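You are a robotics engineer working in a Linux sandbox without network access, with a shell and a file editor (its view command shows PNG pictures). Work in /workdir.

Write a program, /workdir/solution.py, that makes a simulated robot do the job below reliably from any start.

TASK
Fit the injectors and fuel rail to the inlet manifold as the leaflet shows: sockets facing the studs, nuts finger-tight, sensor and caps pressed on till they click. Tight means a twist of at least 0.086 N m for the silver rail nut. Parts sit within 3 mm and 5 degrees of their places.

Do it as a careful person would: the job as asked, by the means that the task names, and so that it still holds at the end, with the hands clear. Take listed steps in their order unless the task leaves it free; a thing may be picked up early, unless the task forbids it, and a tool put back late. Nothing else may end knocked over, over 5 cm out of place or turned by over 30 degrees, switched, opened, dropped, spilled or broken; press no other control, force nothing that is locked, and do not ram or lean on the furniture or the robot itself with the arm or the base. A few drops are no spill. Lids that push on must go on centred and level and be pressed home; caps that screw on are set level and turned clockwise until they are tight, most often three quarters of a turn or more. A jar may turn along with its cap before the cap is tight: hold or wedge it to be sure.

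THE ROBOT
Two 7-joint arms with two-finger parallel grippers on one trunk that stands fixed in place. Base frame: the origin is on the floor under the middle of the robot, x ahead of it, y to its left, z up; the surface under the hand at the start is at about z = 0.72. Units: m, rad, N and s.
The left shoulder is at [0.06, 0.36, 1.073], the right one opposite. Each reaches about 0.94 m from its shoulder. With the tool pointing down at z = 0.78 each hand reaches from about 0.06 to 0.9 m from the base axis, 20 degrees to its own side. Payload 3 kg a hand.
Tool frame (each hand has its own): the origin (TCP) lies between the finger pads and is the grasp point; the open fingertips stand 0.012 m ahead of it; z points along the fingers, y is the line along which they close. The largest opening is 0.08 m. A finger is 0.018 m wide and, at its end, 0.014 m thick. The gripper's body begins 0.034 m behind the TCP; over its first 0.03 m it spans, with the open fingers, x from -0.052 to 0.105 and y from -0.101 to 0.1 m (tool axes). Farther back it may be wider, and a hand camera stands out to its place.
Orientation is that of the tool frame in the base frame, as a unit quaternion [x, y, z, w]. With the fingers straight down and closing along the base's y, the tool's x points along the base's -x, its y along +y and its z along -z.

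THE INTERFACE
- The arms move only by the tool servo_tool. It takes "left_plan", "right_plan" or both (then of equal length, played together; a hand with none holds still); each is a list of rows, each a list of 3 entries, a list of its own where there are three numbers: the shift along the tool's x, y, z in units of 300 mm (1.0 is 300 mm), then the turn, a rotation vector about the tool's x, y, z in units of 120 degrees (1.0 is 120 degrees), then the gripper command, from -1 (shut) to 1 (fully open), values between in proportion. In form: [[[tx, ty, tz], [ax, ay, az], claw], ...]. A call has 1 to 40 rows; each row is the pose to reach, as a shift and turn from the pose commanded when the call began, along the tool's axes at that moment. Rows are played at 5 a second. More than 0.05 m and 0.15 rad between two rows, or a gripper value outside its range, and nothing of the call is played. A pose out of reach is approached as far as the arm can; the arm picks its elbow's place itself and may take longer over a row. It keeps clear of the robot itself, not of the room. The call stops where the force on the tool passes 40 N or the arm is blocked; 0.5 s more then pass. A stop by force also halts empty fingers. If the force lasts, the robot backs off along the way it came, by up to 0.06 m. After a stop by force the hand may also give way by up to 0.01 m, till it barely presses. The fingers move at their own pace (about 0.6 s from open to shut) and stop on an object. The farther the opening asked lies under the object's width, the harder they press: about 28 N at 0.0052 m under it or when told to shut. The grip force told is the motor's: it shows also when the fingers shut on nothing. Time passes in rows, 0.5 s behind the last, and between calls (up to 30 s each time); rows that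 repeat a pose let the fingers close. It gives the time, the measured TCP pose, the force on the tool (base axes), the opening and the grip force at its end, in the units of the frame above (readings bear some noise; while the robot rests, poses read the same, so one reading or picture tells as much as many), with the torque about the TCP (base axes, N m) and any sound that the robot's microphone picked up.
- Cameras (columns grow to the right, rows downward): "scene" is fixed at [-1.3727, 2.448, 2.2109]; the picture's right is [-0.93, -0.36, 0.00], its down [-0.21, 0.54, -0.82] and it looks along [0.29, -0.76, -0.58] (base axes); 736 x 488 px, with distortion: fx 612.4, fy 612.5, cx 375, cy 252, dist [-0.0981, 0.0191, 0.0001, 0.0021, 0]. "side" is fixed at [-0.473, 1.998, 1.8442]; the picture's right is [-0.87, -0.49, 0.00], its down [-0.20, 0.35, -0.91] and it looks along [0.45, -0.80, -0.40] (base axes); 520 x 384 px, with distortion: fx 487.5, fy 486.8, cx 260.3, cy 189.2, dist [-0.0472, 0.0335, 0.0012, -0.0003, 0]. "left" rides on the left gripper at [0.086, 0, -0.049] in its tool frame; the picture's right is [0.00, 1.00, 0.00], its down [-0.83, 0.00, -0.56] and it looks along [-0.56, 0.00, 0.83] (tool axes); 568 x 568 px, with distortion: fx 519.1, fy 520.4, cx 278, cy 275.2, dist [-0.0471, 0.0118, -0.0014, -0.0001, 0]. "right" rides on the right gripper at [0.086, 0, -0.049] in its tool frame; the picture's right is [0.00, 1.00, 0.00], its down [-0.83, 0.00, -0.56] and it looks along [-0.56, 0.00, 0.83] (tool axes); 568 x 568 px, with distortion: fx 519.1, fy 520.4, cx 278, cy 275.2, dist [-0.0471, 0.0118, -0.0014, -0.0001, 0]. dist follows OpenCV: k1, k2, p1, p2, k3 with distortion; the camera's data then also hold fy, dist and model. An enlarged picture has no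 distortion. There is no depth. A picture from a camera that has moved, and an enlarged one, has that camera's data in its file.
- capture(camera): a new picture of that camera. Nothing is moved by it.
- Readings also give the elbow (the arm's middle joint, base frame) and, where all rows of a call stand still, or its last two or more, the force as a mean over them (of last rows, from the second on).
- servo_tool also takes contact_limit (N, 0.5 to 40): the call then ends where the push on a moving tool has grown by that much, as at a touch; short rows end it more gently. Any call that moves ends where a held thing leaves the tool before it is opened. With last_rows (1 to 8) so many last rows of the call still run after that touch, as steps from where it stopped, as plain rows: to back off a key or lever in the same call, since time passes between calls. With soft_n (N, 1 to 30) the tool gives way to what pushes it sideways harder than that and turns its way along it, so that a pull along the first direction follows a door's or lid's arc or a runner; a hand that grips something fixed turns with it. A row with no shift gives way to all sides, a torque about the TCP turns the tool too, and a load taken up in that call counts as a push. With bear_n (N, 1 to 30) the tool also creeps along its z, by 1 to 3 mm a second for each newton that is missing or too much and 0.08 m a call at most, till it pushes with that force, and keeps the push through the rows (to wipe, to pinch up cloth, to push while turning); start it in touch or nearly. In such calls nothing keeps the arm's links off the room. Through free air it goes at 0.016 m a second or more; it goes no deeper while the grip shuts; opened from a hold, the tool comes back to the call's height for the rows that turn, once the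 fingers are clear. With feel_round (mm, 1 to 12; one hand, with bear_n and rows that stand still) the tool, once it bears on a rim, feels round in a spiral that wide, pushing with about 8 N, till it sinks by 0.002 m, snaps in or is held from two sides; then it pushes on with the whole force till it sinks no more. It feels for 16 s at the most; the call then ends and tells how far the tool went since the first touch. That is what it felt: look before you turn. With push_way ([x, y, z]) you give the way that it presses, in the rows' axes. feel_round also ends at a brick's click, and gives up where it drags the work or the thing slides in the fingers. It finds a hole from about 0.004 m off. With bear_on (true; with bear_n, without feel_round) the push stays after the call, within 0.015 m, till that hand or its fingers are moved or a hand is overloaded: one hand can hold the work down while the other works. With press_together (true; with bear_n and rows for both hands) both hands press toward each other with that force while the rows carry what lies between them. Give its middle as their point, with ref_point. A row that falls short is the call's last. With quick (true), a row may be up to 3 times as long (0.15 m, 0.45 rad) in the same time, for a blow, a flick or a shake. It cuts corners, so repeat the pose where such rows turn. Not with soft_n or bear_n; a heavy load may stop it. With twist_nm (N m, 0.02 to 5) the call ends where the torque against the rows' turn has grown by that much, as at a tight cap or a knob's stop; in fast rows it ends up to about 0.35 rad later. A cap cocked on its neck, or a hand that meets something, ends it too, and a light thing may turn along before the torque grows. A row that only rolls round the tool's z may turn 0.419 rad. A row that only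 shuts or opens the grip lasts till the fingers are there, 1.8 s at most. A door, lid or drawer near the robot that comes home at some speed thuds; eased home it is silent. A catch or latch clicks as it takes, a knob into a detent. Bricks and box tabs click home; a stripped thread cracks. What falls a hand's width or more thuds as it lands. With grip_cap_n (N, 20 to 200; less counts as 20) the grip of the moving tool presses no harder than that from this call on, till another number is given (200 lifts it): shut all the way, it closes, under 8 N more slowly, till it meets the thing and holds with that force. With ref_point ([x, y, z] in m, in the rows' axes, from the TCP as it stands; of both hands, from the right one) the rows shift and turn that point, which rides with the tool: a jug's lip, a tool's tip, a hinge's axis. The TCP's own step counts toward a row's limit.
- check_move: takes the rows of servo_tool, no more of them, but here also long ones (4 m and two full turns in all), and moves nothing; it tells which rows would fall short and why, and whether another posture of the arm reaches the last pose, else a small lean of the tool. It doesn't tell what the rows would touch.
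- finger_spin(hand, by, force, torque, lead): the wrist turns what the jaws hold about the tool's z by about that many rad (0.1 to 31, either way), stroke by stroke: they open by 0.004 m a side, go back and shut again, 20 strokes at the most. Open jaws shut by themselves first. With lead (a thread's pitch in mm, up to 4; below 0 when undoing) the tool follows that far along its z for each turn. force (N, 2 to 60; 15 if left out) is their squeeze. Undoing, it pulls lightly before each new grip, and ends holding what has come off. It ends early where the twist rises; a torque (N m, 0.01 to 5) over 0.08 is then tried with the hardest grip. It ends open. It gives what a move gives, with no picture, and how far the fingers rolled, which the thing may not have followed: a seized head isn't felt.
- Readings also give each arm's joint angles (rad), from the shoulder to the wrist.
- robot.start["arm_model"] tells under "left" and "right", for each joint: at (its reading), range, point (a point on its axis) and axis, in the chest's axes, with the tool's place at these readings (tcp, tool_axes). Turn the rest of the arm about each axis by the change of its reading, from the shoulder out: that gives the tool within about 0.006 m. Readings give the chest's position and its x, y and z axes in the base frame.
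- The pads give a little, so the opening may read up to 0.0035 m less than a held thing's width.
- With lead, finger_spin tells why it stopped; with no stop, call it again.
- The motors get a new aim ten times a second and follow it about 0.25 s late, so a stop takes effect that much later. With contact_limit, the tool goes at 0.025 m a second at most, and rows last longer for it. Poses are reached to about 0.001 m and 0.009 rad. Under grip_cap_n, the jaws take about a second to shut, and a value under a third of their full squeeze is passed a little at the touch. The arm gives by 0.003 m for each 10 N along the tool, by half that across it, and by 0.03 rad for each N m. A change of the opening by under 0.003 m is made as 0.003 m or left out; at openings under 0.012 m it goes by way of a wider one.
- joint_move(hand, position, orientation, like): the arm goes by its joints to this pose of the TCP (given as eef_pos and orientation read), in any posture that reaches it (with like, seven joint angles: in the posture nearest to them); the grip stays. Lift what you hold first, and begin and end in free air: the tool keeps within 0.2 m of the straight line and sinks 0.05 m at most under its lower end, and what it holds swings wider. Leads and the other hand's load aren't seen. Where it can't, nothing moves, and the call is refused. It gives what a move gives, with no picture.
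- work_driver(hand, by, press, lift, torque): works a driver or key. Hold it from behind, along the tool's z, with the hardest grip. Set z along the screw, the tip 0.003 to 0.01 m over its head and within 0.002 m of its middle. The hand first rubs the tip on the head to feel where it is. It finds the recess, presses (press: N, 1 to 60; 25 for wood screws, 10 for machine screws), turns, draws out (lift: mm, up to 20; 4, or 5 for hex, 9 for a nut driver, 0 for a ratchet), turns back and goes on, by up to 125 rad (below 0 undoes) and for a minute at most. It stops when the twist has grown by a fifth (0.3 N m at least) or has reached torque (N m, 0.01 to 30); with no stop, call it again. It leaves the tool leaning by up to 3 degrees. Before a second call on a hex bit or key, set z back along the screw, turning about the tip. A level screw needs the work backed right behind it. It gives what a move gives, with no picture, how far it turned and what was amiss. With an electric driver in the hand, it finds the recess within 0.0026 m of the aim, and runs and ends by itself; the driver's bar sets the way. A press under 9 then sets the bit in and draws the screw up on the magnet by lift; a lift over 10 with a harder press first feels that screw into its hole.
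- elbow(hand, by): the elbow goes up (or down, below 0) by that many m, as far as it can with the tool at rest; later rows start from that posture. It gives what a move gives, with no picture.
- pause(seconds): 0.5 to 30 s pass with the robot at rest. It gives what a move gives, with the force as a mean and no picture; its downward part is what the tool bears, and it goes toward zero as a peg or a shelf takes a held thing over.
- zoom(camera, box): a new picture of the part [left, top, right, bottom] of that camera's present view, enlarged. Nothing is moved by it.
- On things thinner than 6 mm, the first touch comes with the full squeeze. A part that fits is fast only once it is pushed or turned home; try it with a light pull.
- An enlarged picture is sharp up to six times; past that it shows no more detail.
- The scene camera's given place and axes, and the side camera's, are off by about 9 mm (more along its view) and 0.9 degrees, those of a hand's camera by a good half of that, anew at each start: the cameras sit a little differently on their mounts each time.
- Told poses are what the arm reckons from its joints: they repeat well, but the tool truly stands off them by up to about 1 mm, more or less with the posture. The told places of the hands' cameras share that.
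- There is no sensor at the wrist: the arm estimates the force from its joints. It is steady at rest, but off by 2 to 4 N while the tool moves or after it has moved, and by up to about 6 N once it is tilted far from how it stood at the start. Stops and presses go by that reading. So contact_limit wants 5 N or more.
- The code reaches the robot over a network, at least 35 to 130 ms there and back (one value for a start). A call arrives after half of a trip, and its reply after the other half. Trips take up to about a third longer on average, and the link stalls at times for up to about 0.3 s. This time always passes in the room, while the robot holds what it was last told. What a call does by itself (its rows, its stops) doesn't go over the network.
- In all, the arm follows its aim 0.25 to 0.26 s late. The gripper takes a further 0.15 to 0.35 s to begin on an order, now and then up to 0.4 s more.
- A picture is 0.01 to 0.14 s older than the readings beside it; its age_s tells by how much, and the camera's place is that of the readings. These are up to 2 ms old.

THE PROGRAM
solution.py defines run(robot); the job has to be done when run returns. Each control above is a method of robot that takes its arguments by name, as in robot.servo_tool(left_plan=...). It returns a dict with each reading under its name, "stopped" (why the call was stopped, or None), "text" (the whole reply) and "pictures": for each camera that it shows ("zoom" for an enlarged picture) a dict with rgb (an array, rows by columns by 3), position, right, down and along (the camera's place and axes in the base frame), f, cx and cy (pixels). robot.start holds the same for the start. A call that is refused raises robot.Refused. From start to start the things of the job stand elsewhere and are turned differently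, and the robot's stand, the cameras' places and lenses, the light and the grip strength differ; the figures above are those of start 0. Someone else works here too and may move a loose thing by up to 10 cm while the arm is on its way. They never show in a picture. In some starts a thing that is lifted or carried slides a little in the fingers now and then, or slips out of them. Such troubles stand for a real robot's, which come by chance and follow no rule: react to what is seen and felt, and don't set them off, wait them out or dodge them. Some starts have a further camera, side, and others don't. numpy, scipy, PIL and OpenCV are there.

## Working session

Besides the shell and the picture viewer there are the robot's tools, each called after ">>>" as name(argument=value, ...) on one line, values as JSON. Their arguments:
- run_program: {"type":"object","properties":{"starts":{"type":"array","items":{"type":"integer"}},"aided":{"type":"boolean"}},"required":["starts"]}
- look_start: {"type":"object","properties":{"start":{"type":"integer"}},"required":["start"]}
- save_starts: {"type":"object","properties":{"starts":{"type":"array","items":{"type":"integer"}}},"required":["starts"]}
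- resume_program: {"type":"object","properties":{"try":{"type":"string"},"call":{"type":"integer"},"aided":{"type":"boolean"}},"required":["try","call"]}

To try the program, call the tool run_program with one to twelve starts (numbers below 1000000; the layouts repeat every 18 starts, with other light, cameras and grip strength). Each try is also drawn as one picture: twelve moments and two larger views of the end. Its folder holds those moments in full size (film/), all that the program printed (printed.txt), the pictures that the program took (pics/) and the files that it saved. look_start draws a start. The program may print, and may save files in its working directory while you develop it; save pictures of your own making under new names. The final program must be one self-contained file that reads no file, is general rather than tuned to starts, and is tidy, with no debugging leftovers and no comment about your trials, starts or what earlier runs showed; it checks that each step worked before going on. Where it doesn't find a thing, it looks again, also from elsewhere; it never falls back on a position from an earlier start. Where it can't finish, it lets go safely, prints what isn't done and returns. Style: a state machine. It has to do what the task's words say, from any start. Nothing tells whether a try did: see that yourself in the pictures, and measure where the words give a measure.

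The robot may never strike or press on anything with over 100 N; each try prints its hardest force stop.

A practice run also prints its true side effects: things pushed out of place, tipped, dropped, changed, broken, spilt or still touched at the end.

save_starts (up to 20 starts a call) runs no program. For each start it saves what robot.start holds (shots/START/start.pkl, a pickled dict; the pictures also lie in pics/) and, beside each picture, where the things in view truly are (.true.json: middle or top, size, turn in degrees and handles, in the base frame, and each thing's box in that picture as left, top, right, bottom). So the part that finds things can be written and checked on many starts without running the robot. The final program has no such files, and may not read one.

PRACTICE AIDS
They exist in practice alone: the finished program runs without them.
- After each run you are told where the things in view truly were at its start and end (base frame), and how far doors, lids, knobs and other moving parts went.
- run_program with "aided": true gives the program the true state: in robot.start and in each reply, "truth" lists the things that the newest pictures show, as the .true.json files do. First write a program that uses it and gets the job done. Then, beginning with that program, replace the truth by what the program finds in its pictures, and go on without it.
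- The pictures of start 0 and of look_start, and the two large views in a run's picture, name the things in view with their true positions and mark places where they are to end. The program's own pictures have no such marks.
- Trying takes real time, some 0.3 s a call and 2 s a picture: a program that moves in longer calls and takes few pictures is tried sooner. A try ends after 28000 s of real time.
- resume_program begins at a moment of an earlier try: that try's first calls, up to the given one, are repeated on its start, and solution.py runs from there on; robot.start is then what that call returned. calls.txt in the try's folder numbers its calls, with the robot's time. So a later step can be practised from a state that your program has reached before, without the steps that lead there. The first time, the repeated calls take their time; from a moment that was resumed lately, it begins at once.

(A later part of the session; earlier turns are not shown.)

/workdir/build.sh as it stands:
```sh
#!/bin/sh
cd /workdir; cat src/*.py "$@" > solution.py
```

>>> run_program(starts=[144,145,146,147,148,149], aided=false)

```text
start 144: the program ran to its end; ended at 1282 s after 491 calls; force stops 0; side effects: none; picture: runs/034_start144/film.png
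truly, at the start (base frame, m): injector seal middle [0.521, 0.003, 0.726], turned 56.0 degrees; fuel injector middle [0.542, 0.215, 0.728], turned -161.0 degrees; injector seal middle [0.613, 0.562, 0.726], turned 165.0 degrees; fuel injector middle [0.663, 0.281, 0.728], turned 92.0 degrees; fuel injector middle [0.475, 0.226, 0.728], turned 131.0 degrees; rail spacer middle [0.522, -0.167, 0.735], turned 5.0 degrees; rail spacer middle [0.481, -0.231, 0.735], turned -103.0 degrees; fuel rail middle [0.627, -0.32, 0.74], turned -6.0 degrees; silver rail nut middle [0.601, -0.237, 0.725], turned -116.0 degrees; silver rail nut middle [0.809, -0.075, 0.725], turned 62.0 degrees; air sensor middle [0.768, 0.495, 0.731], turned 157.0 degrees; yellow vacuum cap middle [0.651, -0.141, 0.728], turned -18.0 degrees; red valve cap middle [0.782, 0.241, 0.728], turned -90.0 degrees
truly, at the end (base frame, m): injector seal middle [0.628, 0.052, 0.782], turned 47.0 degrees; fuel injector middle [0.621, 0.052, 0.804], turned -90.0 degrees; injector seal middle [0.628, 0.13, 0.782], turned 172.0 degrees; fuel injector middle [0.622, 0.13, 0.804], turned -90.0 degrees; fuel injector middle [0.621, 0.208, 0.804], turned -89.0 degrees; fuel rail middle [0.609, 0.142, 0.854], turned -90.0 degrees; silver rail nut middle [0.588, 0.169, 0.868], turned -16.0 degrees; air sensor middle [0.696, 0.19, 0.802], turned -90.0 degrees; red valve cap middle [0.628, 0.043, 0.871], turned -87.0 degrees
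Trouble in carry: stopped in row 8 (left hand): the held thing left the tool; the commanded pose is now the measured one
Trouble in carry: stopped in row 3 (left hand): the held thing left the tool; the commanded pose is now the measured one
Trouble in carry: the injector has slipped out
The job is done.

start 145: the program ran to its end; ended at 1060 s after 406 calls; force stops 0; side effects: none; picture: runs/034_start145/film.png
truly, at the start (base frame, m): injector seal middle [0.734, 0.302, 0.726], turned 134.0 degrees; fuel injector middle [0.478, 0.269, 0.728], turned -31.0 degrees; injector seal middle [0.769, 0.23, 0.726], turned 174.0 degrees; fuel injector middle [0.732, 0.143, 0.728], turned 41.0 degrees; injector seal middle [0.441, 0.184, 0.726], turned -57.0 degrees; fuel injector middle [0.409, 0.107, 0.728], turned -75.0 degrees; rail spacer middle [0.54, -0.415, 0.735], turned -35.0 degrees; rail spacer middle [0.49, 0.057, 0.735], turned -137.0 degrees; fuel rail middle [0.673, -0.227, 0.74], turned 131.0 degrees; silver rail nut middle [0.537, -0.35, 0.725], turned 153.0 degrees; silver rail nut middle [0.475, -0.169, 0.725], turned -27.0 degrees; air sensor middle [0.397, 0.343, 0.731], turned 21.0 degrees; yellow vacuum cap middle [0.609, -0.431, 0.728], turned -168.0 degrees; red valve cap middle [0.531, 0.186, 0.728], turned -86.0 degrees
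truly, at the end (base frame, m): injector seal middle [0.578, -0.098, 0.782], turned 89.0 degrees; fuel injector middle [0.572, 0.058, 0.804], turned -88.0 degrees; injector seal middle [0.578, 0.058, 0.782], turned -172.0 degrees; fuel injector middle [0.571, -0.098, 0.804], turned -90.0 degrees; fuel injector middle [0.572, -0.02, 0.804], turned -89.0 degrees; rail spacer middle [0.537, 0.019, 0.843], turned -32.0 degrees; rail spacer middle [0.538, -0.059, 0.843], turned -146.0 degrees; fuel rail middle [0.558, -0.009, 0.854], turned -90.0 degrees; air sensor middle [0.646, 0.04, 0.802], turned -90.0 degrees; red valve cap middle [0.578, -0.108, 0.871], turned -98.0 degrees
The job is done.

start 146: the program ran to its end; ended at 1066 s after 415 calls; force stops 0; side effects: none; picture: runs/034_start146/film.png
truly, at the start (base frame, m): injector seal middle [0.768, 0.545, 0.726], turned -72.0 degrees; fuel injector middle [0.78, 0.467, 0.728], turned 173.0 degrees; injector seal middle [0.86, 0.291, 0.726], turned 86.0 degrees; fuel injector middle [0.553, 0.274, 0.728], turned -58.0 degrees; injector seal middle [0.822, 0.401, 0.726], turned 149.0 degrees; fuel injector middle [0.545, 0.17, 0.728], turned -33.0 degrees; rail spacer middle [0.562, 0.067, 0.735], turned 128.0 degrees; rail spacer middle [0.568, -0.011, 0.735], turned -4.0 degrees; fuel rail middle [0.779, -0.155, 0.74], turned -106.0 degrees; silver rail nut middle [0.751, -0.434, 0.725], turned -61.0 degrees; silver rail nut middle [0.512, -0.021, 0.725], turned 42.0 degrees; air sensor middle [0.614, 0.426, 0.731], turned 134.0 degrees; yellow vacuum cap middle [0.668, -0.284, 0.728], turned -54.0 degrees; red valve cap middle [0.657, 0.399, 0.728], turned 62.0 degrees
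truly, at the end (base frame, m): injector seal middle [0.678, 0.003, 0.782], turned -130.0 degrees; fuel injector middle [0.671, 0.002, 0.804], turned -90.0 degrees; injector seal middle [0.678, 0.08, 0.782], turned -88.0 degrees; fuel injector middle [0.671, 0.08, 0.804], turned -90.0 degrees; injector seal middle [0.678, 0.158, 0.782], turned 17.0 degrees; fuel injector middle [0.671, 0.158, 0.804], turned -90.0 degrees; rail spacer middle [0.638, 0.12, 0.843], turned 128.0 degrees; rail spacer middle [0.638, 0.041, 0.843], turned 1.0 degrees; fuel rail middle [0.658, 0.092, 0.854], turned -90.0 degrees; silver rail nut middle [0.638, 0.119, 0.868], turned -61.0 degrees; silver rail nut middle [0.638, 0.041, 0.868], turned 30.0 degrees; air sensor middle [0.746, 0.14, 0.802], turned -90.0 degrees; yellow vacuum cap middle [0.753, 0.02, 0.801], turned 91.0 degrees; red valve cap middle [0.678, -0.007, 0.871], turned 42.0 degrees
The seal is not home yet
The job is done.

start 147: the program ran to its end; ended at 1063 s after 403 calls; force stops 0; side effects: none; picture: runs/034_start147/film.png
truly, at the start (base frame, m): fuel injector middle [0.451, 0.308, 0.728], turned -15.0 degrees; injector seal middle [0.674, 0.313, 0.726], turned 12.0 degrees; fuel injector middle [0.732, 0.321, 0.728], turned 33.0 degrees; injector seal middle [0.712, 0.42, 0.726], turned -113.0 degrees; rail spacer middle [0.576, -0.161, 0.735], turned 30.0 degrees; rail spacer middle [0.724, 0.168, 0.735], turned -23.0 degrees; fuel rail middle [0.741, -0.119, 0.74], turned 94.0 degrees; silver rail nut middle [0.666, -0.195, 0.725], turned -78.0 degrees; silver rail nut middle [0.664, -0.093, 0.725], turned 61.0 degrees; air sensor middle [0.543, 0.278, 0.731], turned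 17.0 degrees; yellow vacuum cap middle [0.579, -0.279, 0.728], turned -20.0 degrees; red valve cap middle [0.736, 0.542, 0.728], turned -22.0 degrees
truly, at the end (base frame, m): injector seal middle [0.578, 0.002, 0.782], turned -31.0 degrees; fuel injector middle [0.571, 0.08, 0.804], turned -90.0 degrees; injector seal middle [0.578, 0.08, 0.782], turned -104.0 degrees; fuel injector middle [0.571, 0.158, 0.804], turned -90.0 degrees; rail spacer middle [0.538, 0.119, 0.843], turned -30.0 degrees; fuel rail middle [0.559, 0.091, 0.854], turned -90.0 degrees; air sensor middle [0.646, 0.14, 0.802], turned -90.0 degrees; red valve cap middle [0.579, -0.008, 0.871], turned -50.0 degrees
The job is done.

start 148: the program ran to its end; ended at 1054 s after 406 calls; force stops 1, the hardest at 40 N; side effects: none; picture: runs/034_start148/film.png
truly, at the start (base frame, m): injector seal middle [0.503, 0.64, 0.726], turned -172.0 degrees; fuel injector middle [0.361, 0.405, 0.728], turned -176.0 degrees; injector seal middle [0.504, 0.547, 0.726], turned -74.0 degrees; fuel injector middle [0.588, 0.335, 0.728], turned -90.0 degrees; injector seal middle [0.73, 0.463, 0.726], turned -143.0 degrees; fuel injector middle [0.435, 0.199, 0.728], turned 2.0 degrees; rail spacer middle [0.668, 0.016, 0.735], turned -82.0 degrees; rail spacer middle [0.473, -0.002, 0.735], turned 48.0 degrees; fuel rail middle [0.724, -0.177, 0.74], turned 75.0 degrees; silver rail nut middle [0.566, -0.085, 0.725], turned 177.0 degrees; silver rail nut middle [0.508, -0.166, 0.725], turned -168.0 degrees; air sensor middle [0.369, 0.288, 0.731], turned 157.0 degrees; yellow vacuum cap middle [0.608, -0.294, 0.728], turned -26.0 degrees; red valve cap middle [0.444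, 0.543, 0.728], turned -14.0 degrees
truly, at the end (base frame, m): injector seal middle [0.578, 0.258, 0.782], turned -153.0 degrees; fuel injector middle [0.572, 0.102, 0.804], turned -90.0 degrees; injector seal middle [0.578, 0.18, 0.782], turned -70.0 degrees; fuel injector middle [0.571, 0.18, 0.804], turned -90.0 degrees; injector seal middle [0.578, 0.102, 0.782], turned 130.0 degrees; fuel injector middle [0.571, 0.258, 0.804], turned -90.0 degrees; rail spacer middle [0.537, 0.219, 0.843], turned -65.0 degrees; rail spacer middle [0.537, 0.141, 0.843], turned 34.0 degrees; fuel rail middle [0.558, 0.191, 0.854], turned -90.0 degrees; air sensor middle [0.646, 0.24, 0.802], turned -90.0 degrees; red valve cap middle [0.578, 0.092, 0.871], turned -23.0 degrees
Trouble in carry: stopped in row 14 (left hand): the held thing left the tool; the commanded pose is now the measured one
Trouble in pick: the fingers have met something
The job is done.

start 149: the program ran to its end; ended at 1005 s after 385 calls; force stops 0; side effects: none; picture: runs/034_start149/film.png
truly, at the start (base frame, m): injector seal middle [0.828, 0.177, 0.726], turned 98.0 degrees; fuel injector middle [0.513, 0.403, 0.728], turned -137.0 degrees; injector seal middle [0.514, 0.284, 0.726], turned -176.0 degrees; fuel injector middle [0.898, 0.329, 0.728], turned 29.0 degrees; injector seal middle [0.593, 0.152, 0.726], turned 168.0 degrees; fuel injector middle [0.52, 0.064, 0.728], turned 13.0 degrees; rail spacer middle [0.763, -0.186, 0.735], turned -48.0 degrees; rail spacer middle [0.755, -0.247, 0.735], turned 109.0 degrees; fuel rail middle [0.692, -0.303, 0.74], turned -89.0 degrees; silver rail nut middle [0.828, -0.356, 0.725], turned -174.0 degrees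; silver rail nut middle [0.598, -0.203, 0.725], turned -32.0 degrees; air sensor middle [0.627, 0.35, 0.731], turned 63.0 degrees; yellow vacuum cap middle [0.497, -0.267, 0.728], turned -165.0 degrees; red valve cap middle [0.655, 0.187, 0.728], turned -107.0 degrees
truly, at the end (base frame, m): injector seal middle [0.678, 0.058, 0.782], turned 120.0 degrees; fuel injector middle [0.671, -0.098, 0.804], turned -90.0 degrees; injector seal middle [0.678, -0.02, 0.782], turned -170.0 degrees; fuel injector middle [0.672, -0.02, 0.804], turned -90.0 degrees; injector seal middle [0.678, -0.098, 0.782], turned 176.0 degrees; fuel injector middle [0.671, 0.058, 0.804], turned -91.0 degrees; rail spacer middle [0.638, -0.058, 0.843], turned 115.0 degrees; fuel rail middle [0.659, -0.008, 0.854], turned -90.0 degrees; air sensor middle [0.746, 0.04, 0.802], turned -90.0 degrees; red valve cap middle [0.678, -0.107, 0.871], turned -108.0 degrees
Trouble in pick: the grip on the injector is wrong
The job is done.
```

```bash
cd /workdir; cat dev/endpics.py; ./py dev/endpics.py 034_start144 034_start145 034_start146 034_start147 034_start148 034_start149; ls runs/034_start148 runs/034_start148/pics | head -20; grep -n -i -E "force|stop" runs/034_start148/calls.txt | head -20
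```

```text
import sys,glob,cv2,numpy as np
# the last review's pictures of some runs: one row a run
rows=[]
for d in sys.argv[1:]:
    fs=sorted(glob.glob(f'/workdir/runs/{d}/pics/*.png'),key=lambda f:int(f.split('/')[-1].split('_')[0]))[-10:]
    ims=[cv2.resize(cv2.imread(f),(150,150),interpolation=cv2.INTER_AREA) for f in fs]
    cv2.putText(ims[0],d[-3:],(3,16),0,.6,(0,255,255),2)
    rows.append(np.hstack(ims))
cv2.imwrite('/tmp/m.png',np.vstack(rows))
runs/034_start148:
calls.txt
film
film.png
pics
printed.txt
solution.py

runs/034_start148/pics:
000_left.json
000_left.png
000_right.json
000_right.png
000_scene.json
000_scene.png
000_side.json
000_side.png
004_zoom.json
004_zoom.png
006_zoom.json
```

View /tmp/m.png

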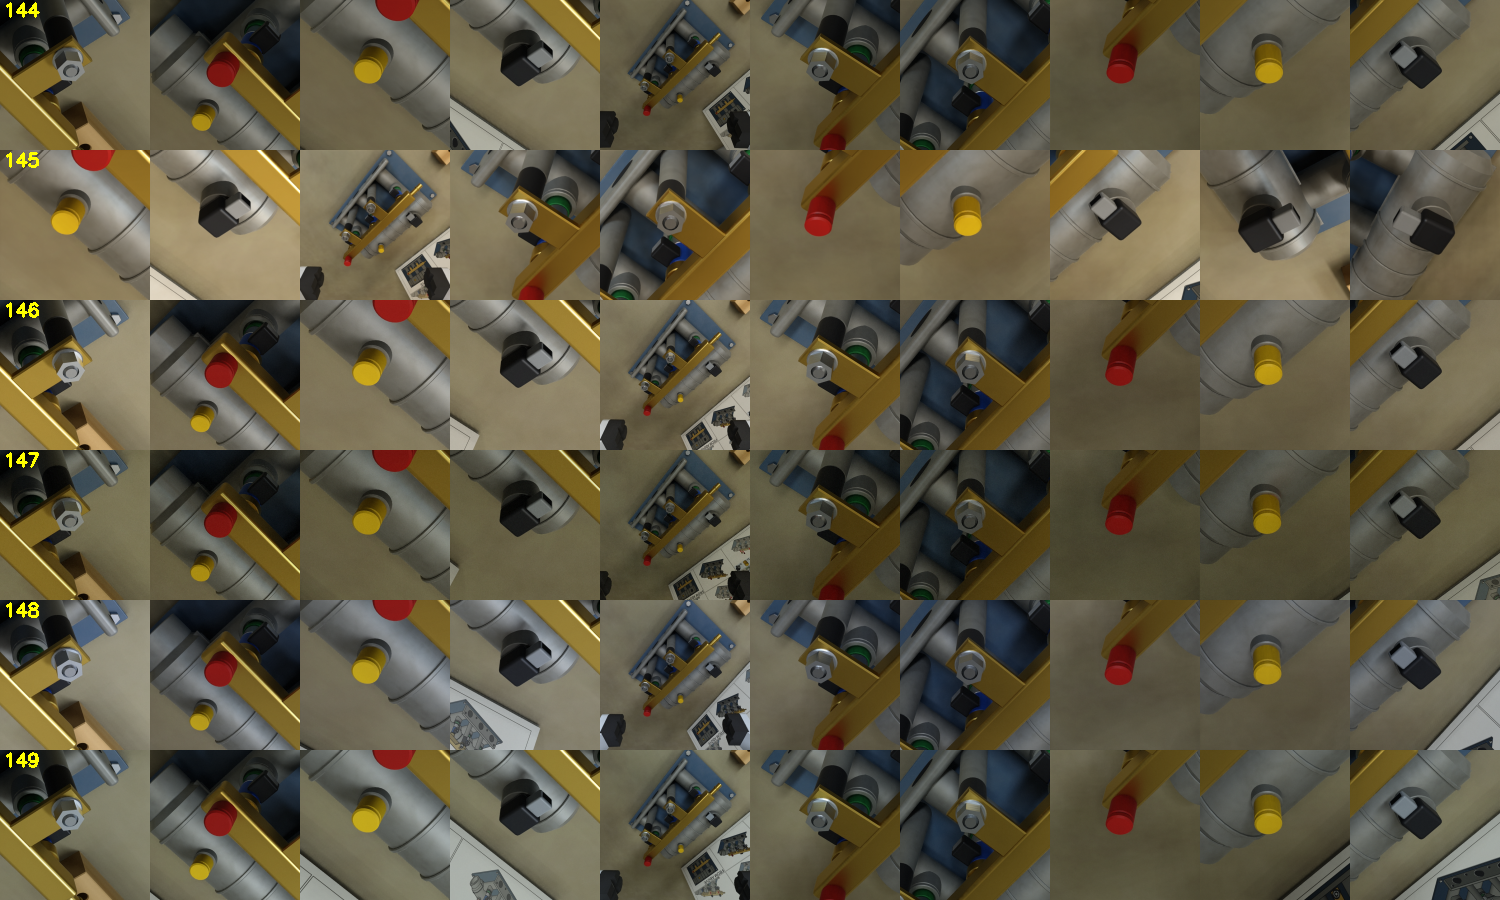

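```bash
cd /workdir; head -3 runs/034_start148/calls.txt | cut -c1-300; cat runs/034_start148/printed.txt; ls runs/034_start148/film
```

```text
1 3.8 s servo_tool
2 6.0 s servo_tool
3 6.1 s zoom
Trouble in carry: stopped in row 14 (left hand): the held thing left the tool; the commanded pose is now the measured one
Trouble in pick: the fingers have met something
The job is done.
00_0s.png
01_26s.png
02_91s.png
03_120s.png
04_152s.png
05_198s.png
06_283s.png
07_353s.png
08_439s.png
09_548s.png
10_906s.png
11_1054s.png
```

```bash
cd /workdir; cp solution.py cache/final_034.py; cat dev/x_run.py; cat dev/odd.sh dev/tr.sh dev/cl.sh; ./build.sh dev/x_run.py
```

```text
import pickle,time,os,traceback
np.set_printoptions(precision=2,suppress=True,linewidth=200)
LOG=[]; SNAP=[]; TXT=open('texts.txt','w'); TR=open('trace.txt','w'); TAG=['']; NCALL=[0]; KEYS=set(); T0=time.time()
def note(*a):
    s=' '.join(str(x) for x in a); TR.write(s+'\n'); TR.flush(); TXT.write('## '+s+'\n')
_call=Link.call
def call(self,control,**a):
    try: r=_call(self,control,**a)
    except Trouble as e: note('   REFUSED',e); raise
    NCALL[0]+=1
    new=set(r)-KEYS
    if new: KEYS.update(new); TXT.write(f'KEYS {sorted(new)}\n')
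    arm=a.get('hand') or a.get('camera') or ('left' if 'left_plan' in a else 'right'); other='right_' if arm=='left' else 'left_'
    txt='\n'.join(l for l in r['text'].split('\n') if not l.startswith(('chest','truth',other)) and '_elbow' not in l and 'joints allow' not in l)
    TXT.write(f"--- {NCALL[0]} {TAG[0]} {control} {({k:(len(v) if k.endswith('plan') else v) for k,v in a.items()})}\n{txt[:1500]}\n"); TXT.flush()
    if r.get('stopped') or 'heard:' in r['text']: note('    ',NCALL[0],control,(r.get('stopped') or '')[:110],[l for l in r['text'].split('\n') if l.startswith('heard')] or '')
    self.last=r
    return r
Link.call=call
_look=Arm.look
def look(self,*a,**k):
    v=_look(self,*a,**k); r=self.link.last
    LOG.append(dict(picture=dict(r['pictures']['zoom']),arm=self.name,tag=TAG[0],tool=v.tool,mount=self.camera.mount,opening=self.opening,truth=r.get('truth'),n=NCALL[0]))
    v.n=len(LOG)-1; v.truth=r.get('truth')
    return v
Arm.look=look
def rel(job,p): return (apply(inverse(job.bench.manifold),p)*1e3).round().astype(int)
def snapshot(job,name):
    B=job.bench; h=job.hop
    SNAP.append(dict(state=name,call=NCALL[0],pics=len(LOG),manifold=B.manifold,leaflet=B.leaflet,outline=B.outline,height=B.height,
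        parts=[dict(kind=KINDS.index(p.kind),pose=p.pose,views=[v.n for v in p.views],trust=p.trust,fitted=p.fitted,standing=p.standing,inspected=p.inspected,clicked=p.clicked) for p in B.parts],
        seats=[None if s.part not in B.parts else B.parts.index(s.part) for s in job.seats], arm=job.arm.name,
        cams=[None if a.camera is None else (a.camera.mount,a.camera.cast,a.told_mount) for a in job.arms],
        reading={k:v for k,v in job.link.reading.items() if k not in ('pictures','text','truth')},
        held=B.parts.index(job.held) if job.held in B.parts else None, home=job.home,
        hop=None if h is None else dict(h._asdict(),arm=h.arm.name,part=B.parts.index(h.part) if h.part in B.parts else None,seat=None if h.seat is None else (job.seats+HOLDERS).index(h.seat))))
def describe(job):
    h=job.hop; G=h.grip
    where='SEAT' if h.seat and h.seat.final else 'holder%s'%(h.seat.spot,) if h.seat else 'spot%s'%(h.target[:2,3].round(2),)
    return f"{h.arm.name[0]} {h.part.kind.name} at {rel(job,h.part.point)} -> {where} c{h.cost:.1f} th{np.degrees(np.arccos(np.clip(-G[2,2],-1,1))):.0f} pick{np.degrees(np.arccos(np.clip(-h.pick[2,2],-1,1))):.0f} tip{apply(G,(0,0,.012))[2]*1e3:.0f} w{h.width*1e3:.0f}+{(h.opening-h.width)*1e3:.0f}"
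def traced(name):
    f=getattr(Job,name)
    def g(self):
        TAG[0]=name; snapshot(self,name); t=time.process_time(); n=len(LOG); h=self.hop
        note(f"[{len(SNAP)-1}] t{self.link.reading['t']:.0f} c{NCALL[0]} p{n} {name}")
        try: nxt=f(self)
        except Trouble as e: note('    TROUBLE',e); raise
        except Exception: note('    CRASH',traceback.format_exc()); print('CRASH'); raise
        if name in ('choose','approach','replan','extract') and self.hop is not h and self.hop is not None: note('    ',describe(self))
        if name=='carry' and h is not None: d=inverse(h.grip)@self.hop.grip; note('     slide',(d[:3,3]*1e3).round(1),(rotation_vector(d)/DEG).round(1),'drift',((self.home[:3,3]-(self.hop.target@self.hop.grip)[:3,3])*1e3).round(1),'open %.1f'%(self.arm.opening*1e3))
        if name=='fish': note('     drag',(h.drag*1e3).round(1),'tip',(apply(inverse(self.bench.manifold)@h.part.pose,(0,0,0))*1e3).round(1),(apply(inverse(self.bench.manifold)@h.part.pose,(0,0,.08))*1e3).round(1))
        if name=='insert': note('     left %.1f'%(self.height_left()*1e3))
        if name in('calibrate','search'): note('     missing',{k.name:self.bench.missing(k) for k in KINDS if self.bench.missing(k)})
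        if time.process_time()-t>5: note('     cpu %.1f'%(time.process_time()-t))
        return nxt
    g.__name__=name; setattr(Job,name,g)
for _n in [n for n in ('survey calibrate search choose approach pick carry put_down insert tighten release check review recover finish give_up inspect extract fish replan set_aside retighten').split() if hasattr(Job,n)]: traced(_n)
_near=Bench.near_seat
def near(self,part,home,views):
    s=_near(self,part,home,views)
    note('     near_seat',len(views),part.kind.name,None if s is None else (((apply(s,part.kind.key)-apply(home,part.kind.key))*1e3).round(1),(rotation_vector(inverse(home)@s)/DEG).round(1)))
    return s
Bench.near_seat=near
_refit=Bench.refit
def refit(self,part,views):
    s=_refit(self,part,views)
    note('     refit',None if s is None else (((s.point-part.point)*1e3).round(1),'%.0f deg'%(gap(s.pose,part.pose)[1]/DEG),'sharp %.2f'%s.sharp))
    return s
Bench.refit=refit
_inh=Bench.in_hand
def inh(self,part,view,w):
    T,sure=_inh(self,part,view,w)
    if not sure: note('     UNSURE')
    if view.truth:
        c=apply(T,part.kind.shape.middle); t=min(view.truth,key=lambda t:norm(c-t['centre'])); R=view.tool[:3,:3]
        note('     in_hand truth-guess',((t['centre']-apply(part.pose,part.kind.shape.middle))*1e3).round(1),'truth-fit',((t['centre']-c)*1e3).round(1),'tilt',t['tilt'],'fit %.0f'%(angle(T[:3,2],EZ)/DEG),'yaw',t['yaw'])
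    return T,sure
Bench.in_hand=inh
def restore(job,S):
    B=job.bench; B.manifold,B.leaflet,B.outline,B.height=S['manifold'],S['leaflet'],S['outline'],S['height']
    B.parts=[Part(KINDS[p['kind']],p['pose'],[],p['trust'],0,0,p['fitted'],p['standing'],p['inspected'],p['clicked']) for p in S['parts']]
    for s,k in zip(job.seats,S['seats']): s.part=None if k is None else B.parts[k]
    for a,(m,c,t) in zip(job.arms,S['cams']): a.camera=Camera(m); a.camera.cast=c; a.told_mount=t
    job.arm=job.arms[S['arm']=='right']; job.views=None; job.home=S['home']
    job.held=None if S['held'] is None else B.parts[S['held']]
    job.seat=next((s for s in job.seats if s.part is None),None)
    h=S['hop']
    if h and h['part'] is not None: job.hop=Hop(**dict(h,arm=job.arms[h['arm']=='right'],part=B.parts[h['part']],seat=None if h['seat'] is None else (job.seats+HOLDERS)[h['seat']]))
RESUME=None     # (run folder, snapshot number)
SETUP=None
def run(robot):
    if RESUME:
        S0=pickle.load(open('/workdir/shots/0/start.pkl','rb'))
        robot.start['pictures']=S0['pictures']; robot.start.setdefault('arm_model',S0['arm_model'])
    job=Job(robot)
    try:
        if RESUME:
            S=pickle.load(open(f'/workdir/runs/{RESUME[0]}/snap.pkl','rb'))[RESUME[1]]; restore(job,S)
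            if job.held is not None:
                job.arm.aim=job.hop.width-6*MM if job.held.kind is SEAL else 0
            job.survey=getattr(job,S['state'])
        if SETUP: SETUP(job)
        job.run()
    except Exception:
        note(traceback.format_exc()); raise
    finally:
        note('END t',job.link.reading['t'],'real %.0f'%(time.time()-T0)); snapshot(job,'end')
        pickle.dump(SNAP,open('snap.pkl','wb')); pickle.dump(LOG,open('log.pkl','wb'))
#!/bin/sh
# the unusual lines of some runs' traces
for d in /workdir/runs/$1*; do echo "== $(basename $d) $(tail -1 $d/trace.txt)"; grep -n -E "TROUBLE|UNSURE|CRASH|REFUSED|near_seat 3|near_seat 4|near_seat . .* None|refit None| (extract|fish|set_aside|replan|retighten|search|inspect)$|thud|passed its limit|blocked|cpu [3-9][0-9]\." $d/trace.txt | cut -c1-150 | tr -s ' ' | tr '\n' '|' ; echo; done
#!/bin/sh
# compact trace: tr.sh RUN FROM TO
python3 - "$@" <<'PY'
import sys,re,glob
f=glob.glob(f'/workdir/runs/{sys.argv[1]}/trace.txt')[0]; a=int(sys.argv[2]) if len(sys.argv)>2 else 0; b=int(sys.argv[3]) if len(sys.argv)>3 else 9999
out=[];k=-1
for l in open(f):
    l=l.strip().replace('array','').replace('; the commanded pose is now the measured one','').replace('servo_tool stopped in ','').replace('the force on the tool changed by as much as was asked','touch')
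    l=re.sub(r'; the commanded pose now li.*','',l); l=re.sub(r' +',' ',l).replace('[ ','[')
    m=re.match(r'\[(\d+)\] ',l)
    if m: k=int(m.group(1))
    if a<=k<=b:
        if m: out.append(l)
        elif out: out[-1]+=' | '+l
print('\n'.join(o[:330] for o in out))
PY
#!/bin/sh
# compact calls: cl.sh RUN FROM TO
python3 - "$@" <<'PY'
import sys,re,glob
t=open(glob.glob(f'/workdir/runs/{sys.argv[1]}/texts.txt')[0]).read()
for blk in re.split(r'^--- ',t,flags=re.M)[1:]:
    n=int(blk.split()[0])
    if int(sys.argv[2])<=n<=int(sys.argv[3]):
        L=[l for l in blk.split('\n') if l and not l.startswith(('##','KEYS')) and not any(k in l for k in ('moment','mean force','gripper_force')+(() if len(sys.argv)>4 else ('joint angles','orientation')))]
        s=' '.join(L); s=re.sub(r'(left|right)_(eef_pos|wrist_force|gripper_width|joint angles|orientation): ','',s); s=re.sub(r"'push_way': \[[^]]*\]",'',s); s=re.sub(r'(\.\d{4})\d+',r'\1',s)
        print(s.replace('servo_tool','').replace('; the commanded pose is now the measured one','')[:420 if len(sys.argv)>4 else 250])
PY
```

>>> run_program(starts=[148,150,151,152,153,154], aided=false)

```text
start 148: the program ran to its end; ended at 1053 s after 393 calls; force stops 0; side effects: none; picture: runs/035_start148/film.png
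truly, at the start (base frame, m): injector seal middle [0.503, 0.64, 0.726], turned -172.0 degrees; fuel injector middle [0.361, 0.405, 0.728], turned -176.0 degrees; injector seal middle [0.504, 0.547, 0.726], turned -74.0 degrees; fuel injector middle [0.588, 0.335, 0.728], turned -90.0 degrees; injector seal middle [0.73, 0.463, 0.726], turned -143.0 degrees; fuel injector middle [0.435, 0.199, 0.728], turned 2.0 degrees; rail spacer middle [0.668, 0.016, 0.735], turned -82.0 degrees; rail spacer middle [0.473, -0.002, 0.735], turned 48.0 degrees; fuel rail middle [0.724, -0.177, 0.74], turned 75.0 degrees; silver rail nut middle [0.566, -0.085, 0.725], turned 177.0 degrees; silver rail nut middle [0.508, -0.166, 0.725], turned -168.0 degrees; air sensor middle [0.369, 0.288, 0.731], turned 157.0 degrees; yellow vacuum cap middle [0.608, -0.294, 0.728], turned -26.0 degrees; red valve cap middle [0.444, 0.543, 0.728], turned -14.0 degrees
truly, at the end (base frame, m): injector seal middle [0.578, 0.258, 0.782], turned -156.0 degrees; fuel injector middle [0.571, 0.102, 0.804], turned -90.0 degrees; injector seal middle [0.578, 0.18, 0.782], turned -73.0 degrees; fuel injector middle [0.571, 0.18, 0.804], turned -90.0 degrees; injector seal middle [0.578, 0.102, 0.782], turned 155.0 degrees; fuel injector middle [0.571, 0.258, 0.804], turned -90.0 degrees; rail spacer middle [0.538, 0.219, 0.843], turned -79.0 degrees; rail spacer middle [0.538, 0.141, 0.843], turned 51.0 degrees; fuel rail middle [0.558, 0.192, 0.854], turned -90.0 degrees; air sensor middle [0.646, 0.24, 0.802], turned -90.0 degrees; red valve cap middle [0.579, 0.093, 0.871], turned -20.0 degrees
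Trouble in pick: the grip on the spacer is wrong
The job is done.

start 150: the program ran to its end; ended at 1162 s after 425 calls; force stops 0; side effects: none; picture: runs/035_start150/film.png
truly, at the start (base frame, m): injector seal middle [0.612, 0.368, 0.726], turned -71.0 degrees; fuel injector middle [0.673, 0.473, 0.748], turned 165.0 degrees; injector seal middle [0.576, 0.291, 0.726], turned 41.0 degrees; fuel injector middle [0.406, 0.455, 0.728], turned -56.0 degrees; injector seal middle [0.572, 0.246, 0.726], turned -16.0 degrees; fuel injector middle [0.601, 0.607, 0.728], turned -74.0 degrees; rail spacer middle [0.444, 0.072, 0.735], turned -63.0 degrees; rail spacer middle [0.414, -0.227, 0.735], turned 146.0 degrees; fuel rail middle [0.646, -0.202, 0.74], turned -88.0 degrees; air sensor middle [0.587, 0.504, 0.731], turned -174.0 degrees; yellow vacuum cap middle [0.731, -0.111, 0.728], turned 169.0 degrees; red valve cap middle [0.391, 0.243, 0.728], turned 37.0 degrees
truly, at the end (base frame, m): injector seal middle [0.628, 0.002, 0.782], turned -89.0 degrees; fuel injector middle [0.622, 0.158, 0.804], turned -90.0 degrees; injector seal middle [0.629, 0.158, 0.782], turned 33.0 degrees; fuel injector middle [0.621, 0.002, 0.804], turned -90.0 degrees; injector seal middle [0.628, 0.08, 0.782], turned -47.0 degrees; fuel injector middle [0.621, 0.08, 0.804], turned -90.0 degrees; rail spacer middle [0.588, 0.041, 0.843], turned -66.0 degrees; rail spacer middle [0.588, 0.119, 0.843], turned 155.0 degrees; fuel rail middle [0.608, 0.091, 0.854], turned -90.0 degrees; air sensor middle [0.696, 0.14, 0.802], turned -91.0 degrees; yellow vacuum cap middle [0.703, 0.02, 0.801], turned 172.0 degrees; red valve cap middle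 [0.628, -0.008, 0.871], turned 47.0 degrees
No grip reaches one injector
No grip reaches one injector
No grip reaches one injector
The job is done.

start 151: the program ran to its end; ended at 1150 s after 465 calls; force stops 0; side effects: none; picture: runs/035_start151/film.png
truly, at the start (base frame, m): fuel injector middle [0.658, 0.191, 0.728], turned -81.0 degrees; fuel injector middle [0.553, 0.406, 0.728], turned 9.0 degrees; injector seal middle [0.506, 0.152, 0.726], turned -112.0 degrees; fuel injector middle [0.608, -0.092, 0.734], turned -57.0 degrees; rail spacer middle [0.555, 0.193, 0.735], turned -131.0 degrees; fuel rail middle [0.6, -0.238, 0.74], turned 146.0 degrees; silver rail nut middle [0.758, -0.221, 0.725], turned -113.0 degrees; air sensor middle [0.743, 0.377, 0.731], turned 117.0 degrees; red valve cap middle [0.511, 0.384, 0.728], turned 130.0 degrees; leaflet middle [0.91, -0.033, 0.853], turned -87.0 degrees
truly, at the end (base frame, m): fuel injector middle [0.621, -0.048, 0.804], turned -89.0 degrees; fuel injector middle [0.621, 0.108, 0.804], turned -90.0 degrees; injector seal middle [0.628, 0.03, 0.782], turned -97.0 degrees; rail spacer middle [0.588, 0.07, 0.843], turned -144.0 degrees; fuel rail middle [0.608, 0.042, 0.854], turned -90.0 degrees; air sensor middle [0.696, 0.09, 0.803], turned -89.0 degrees; red valve cap middle [0.628, -0.057, 0.871], turned 109.0 degrees
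Trouble in carry: stopped in row 10 (left hand): the held thing left the tool; the commanded pose is now the measured one
The injector is not home yet
Trouble in pick: the injector is caught
Trouble in carry: stopped in row 12 (left hand): the held thing left the tool; the commanded pose is now the measured one
The job is done.

start 152: the program ran to its end; ended at 1081 s after 421 calls; force stops 0; side effects: none; picture: runs/035_start152/film.png
truly, at the start (base frame, m): fuel injector middle [0.747, 0.491, 0.728], turned 19.0 degrees; fuel injector middle [0.405, 0.075, 0.728], turned -139.0 degrees; injector seal middle [0.538, 0.252, 0.726], turned -64.0 degrees; fuel injector middle [0.798, 0.381, 0.728], turned -29.0 degrees; rail spacer middle [0.727, -0.196, 0.735], turned 57.0 degrees; fuel rail middle [0.557, -0.177, 0.74], turned -103.0 degrees; silver rail nut middle [0.655, -0.331, 0.725], turned 121.0 degrees; air sensor middle [0.41, 0.387, 0.731], turned -93.0 degrees; yellow vacuum cap middle [0.465, -0.078, 0.728], turned 78.0 degrees; leaflet middle [0.872, 0.027, 0.853], turned -87.0 degrees
truly, at the end (base frame, m): fuel injector middle [0.571, 0.081, 0.804], turned -90.0 degrees; injector seal middle [0.578, 0.158, 0.782], turned 159.0 degrees; fuel injector middle [0.571, 0.158, 0.804], turned -90.0 degrees; injector seal middle [0.578, 0.081, 0.782], turned -75.0 degrees; fuel injector middle [0.571, 0.002, 0.804], turned -90.0 degrees; fuel rail middle [0.559, 0.092, 0.854], turned -90.0 degrees; air sensor middle [0.646, 0.14, 0.802], turned -90.0 degrees
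Trouble in carry: stopped in row 12 (right hand): the held thing left the tool; the commanded pose is now the measured one
The job is done.

start 153: the program ran to its end; ended at 740 s after 221 calls; force stops 5, the hardest at 46 N; side effects: none; picture: runs/035_start153/film.png
truly, at the start (base frame, m): injector seal middle [0.573, 0.269, 0.726], turned 64.0 degrees; fuel injector middle [0.753, 0.318, 0.728], turned 7.0 degrees; injector seal middle [0.461, 0.008, 0.726], turned -94.0 degrees; fuel injector middle [0.66, 0.103, 0.728], turned -53.0 degrees; injector seal middle [0.474, 0.369, 0.726], turned -27.0 degrees; fuel injector middle [0.515, 0.169, 0.728], turned -149.0 degrees; rail spacer middle [0.502, -0.097, 0.735], turned -167.0 degrees; rail spacer middle [0.687, -0.246, 0.735], turned 142.0 degrees; fuel rail middle [0.678, -0.553, 0.74], turned -11.0 degrees; silver rail nut middle [0.597, -0.408, 0.725], turned -89.0 degrees; air sensor middle [0.792, 0.146, 0.731], turned -19.0 degrees; yellow vacuum cap middle [0.543, -0.279, 0.728], turned 106.0 degrees; red valve cap middle [0.57, 0.198, 0.728], turned 113.0 degrees
truly, at the end (base frame, m): injector seal middle [0.646, -0.037, 0.735], turned -84.0 degrees; fuel injector middle [0.753, 0.318, 0.728], turned 7.0 degrees; injector seal middle [0.48, -0.421, 0.726], turned 164.0 degrees; fuel injector middle [0.66, 0.103, 0.728], turned -53.0 degrees; injector seal middle [0.474, 0.369, 0.726], turned -27.0 degrees; fuel injector middle [0.515, 0.169, 0.728], turned -149.0 degrees; rail spacer middle [0.502, -0.097, 0.735], turned -167.0 degrees; rail spacer middle [0.687, -0.246, 0.735], turned 142.0 degrees; fuel rail middle [0.678, -0.553, 0.74], turned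 -11.0 degrees; silver rail nut middle [0.597, -0.408, 0.725], turned -89.0 degrees; air sensor middle [0.792, 0.146, 0.731], turned -19.0 degrees; yellow vacuum cap middle [0.543, -0.279, 0.728], turned 106.0 degrees; red valve cap middle [0.57, 0.198, 0.728], turned 113.0 degrees
Trouble in carry: stopped in row 6 (right hand): the force on the tool passed its limit at 40 N (the readings are from after the stop); the commanded pose is now the measured one
Trouble in carry: stopped in row 19 (right hand): the force on the tool passed its limit at 40 N (the readings are from after the stop); the commanded pose is now the measured one
Trouble in carry: there is no free way
The seal is not home yet
No grip reaches one seal
No grip reaches one seal
No grip reaches one seal
No grip reaches one seal
No grip reaches one seal
No grip reaches one seal
No grip reaches one seal
No grip reaches one seal
No grip reaches one seal
No grip reaches one seal
Trouble in inspect: stopped in row 20 (left hand): the force on the tool passed its limit at 44 N (the readings are from after the stop); the commanded pose is now the measured one
Trouble in inspect: stopped in row 20 (left hand): the force on the tool passed its limit at 45 N (the readings are from after the stop); the commanded pose is now the measured one
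Trouble in inspect: stopped in row 20 (left hand): the force on the tool passed its limit at 46 N (the readings are from after the stop); the commanded pose is now the measured one
Not done: 3 x seal, 3 x injector, 2 x spacer, 1 x fuel rail, 2 x rail nut, 1 x red cap, 1 x yellow cap, 1 x air sensor

start 154: the program ran to its end; ended at 1078 s after 402 calls; force stops 0; side effects: none; picture: runs/035_start154/film.png
truly, at the start (base frame, m): injector seal middle [0.711, 0.133, 0.726], turned 138.0 degrees; fuel injector middle [0.559, 0.266, 0.728], turned 174.0 degrees; injector seal middle [0.723, 0.188, 0.726], turned -75.0 degrees; fuel injector middle [0.67, 0.503, 0.728], turned -179.0 degrees; injector seal middle [0.716, 0.262, 0.726], turned -150.0 degrees; fuel injector middle [0.609, 0.183, 0.728], turned -87.0 degrees; rail spacer middle [0.515, -0.272, 0.735], turned 108.0 degrees; rail spacer middle [0.433, -0.126, 0.735], turned -142.0 degrees; fuel rail middle [0.608, -0.249, 0.74], turned -90.0 degrees; silver rail nut middle [0.769, -0.266, 0.725], turned -43.0 degrees; silver rail nut middle [0.749, -0.211, 0.725], turned 170.0 degrees; air sensor middle [0.435, 0.115, 0.731], turned -51.0 degrees; yellow vacuum cap middle [0.452, -0.182, 0.728], turned -93.0 degrees; red valve cap middle [0.433, 0.236, 0.728], turned 162.0 degrees
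truly, at the end (base frame, m): injector seal middle [0.578, 0.108, 0.782], turned 155.0 degrees; fuel injector middle [0.572, 0.03, 0.804], turned -90.0 degrees; injector seal middle [0.578, -0.048, 0.782], turned -116.0 degrees; fuel injector middle [0.572, 0.108, 0.804], turned -90.0 degrees; injector seal middle [0.578, 0.03, 0.782], turned -157.0 degrees; fuel injector middle [0.571, -0.048, 0.804], turned -90.0 degrees; rail spacer middle [0.538, 0.069, 0.843], turned 111.0 degrees; rail spacer middle [0.538, -0.009, 0.843], turned -136.0 degrees; fuel rail middle [0.559, 0.042, 0.854], turned -90.0 degrees; silver rail nut middle [0.538, 0.069, 0.868], turned -61.0 degrees; silver rail nut middle [0.538, -0.009, 0.868], turned 150.0 degrees; air sensor middle [0.646, 0.09, 0.803], turned -90.0 degrees; yellow vacuum cap middle [0.653, -0.03, 0.801], turned -118.0 degrees; red valve cap middle [0.579, -0.057, 0.871], turned 156.0 degrees
Trouble in pick: the grip on the seal is wrong
The job is done.
```

```bash
cd /workdir; dev/tr.sh 035_start153 0 30
```

```text
[0] t0 c0 p0 survey
[1] t24 c18 p8 calibrate | missing {} | cpu 194.0
[2] t54 c35 p16 choose | r seal at [207 -78 6] -> SEAT c3.5 th0 pick0 tip7 w19+14
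[3] t54 c35 p16 approach | refit (([-0.7, 0.4, -0.9]), '0 deg', 'sharp 0.52') | r seal at [208 -78 5] -> SEAT c3.5 th0 pick0 tip7 w19+14
[4] t94 c38 p17 pick
[5] t103 c43 p17 carry | 44 row 6 (right hand): the force on the tool passed its limit at 40 N (the readings are from after the | TROUBLE stopped in row 6 (right hand): the force on the tool passed its limit at 40 N (the readings are from after the stop)
[6] t105 c44 p17 recover
[7] t107 c45 p17 replan | r seal at [97 -121 147] -> SEAT c1.9 th0 pick0 tip7 w19+14
[8] t107 c45 p17 carry | 46 row 19 (right hand): the force on the tool passed its limit at 40 N (the readings are from after th | TROUBLE stopped in row 19 (right hand): the force on the tool passed its limit at 40 N (the readings are from after the stop)
[9] t113 c46 p17 recover
[10] t115 c47 p17 replan | r seal at [3 -77 141] -> spot[0.48 -0.42] c8.9 th0 pick0 tip7 w19+14
[11] t115 c47 p17 carry | TROUBLE there is no free way
[12] t125 c49 p17 recover
[13] t125 c49 p17 replan | r seal at [188 351 267] -> spot[0.48 -0.42] c9.9 th0 pick0 tip7 w19+14
[14] t125 c49 p17 carry | slide [-0.1 -0.3 -0.4] [0.1 0.2 0.1] drift [0. 0. 0.] open 15.9
[15] t129 c51 p18 put_down | 52 row 6 (right hand): touch; the commanded pose now l
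[16] t131 c52 p18 release
[17] t135 c55 p18 choose
[18] t135 c55 p18 review
[19] t135 c55 p18 choose | l seal at [95 -339 6] -> SEAT c5.5 th0 pick0 tip7 w19+14
[20] t135 c55 p18 approach | refit (([-1.2, -0.2, 0.1]), '0 deg', 'sharp 0.90') | l seal at [96 -339 6] -> SEAT c5.5 th0 pick0 tip7 w19+14
[21] t142 c58 p19 pick
[22] t150 c63 p19 carry | slide [-0. -0.4 1.7] [0.3 0. 0. ] drift [0. 0. 0.] open 16.5
[23] t155 c65 p20 insert | 67 row 4 (left hand): touch | left 2.0
[24] t159 c68 p20 release
[25] t163 c71 p20 check | near_seat 1 seal None | near_seat 3 seal None
[26] t173 c76 p23 search | missing {}
[27] t173 c76 p23 choose
[28] t173 c76 p23 inspect | refit (([-0.3, 0.1, 0.2]), '1 deg', 'sharp 0.62')
[29] t186 c80 p25 choose
[30] t186 c80 p25 extract | cpu 11.2
```

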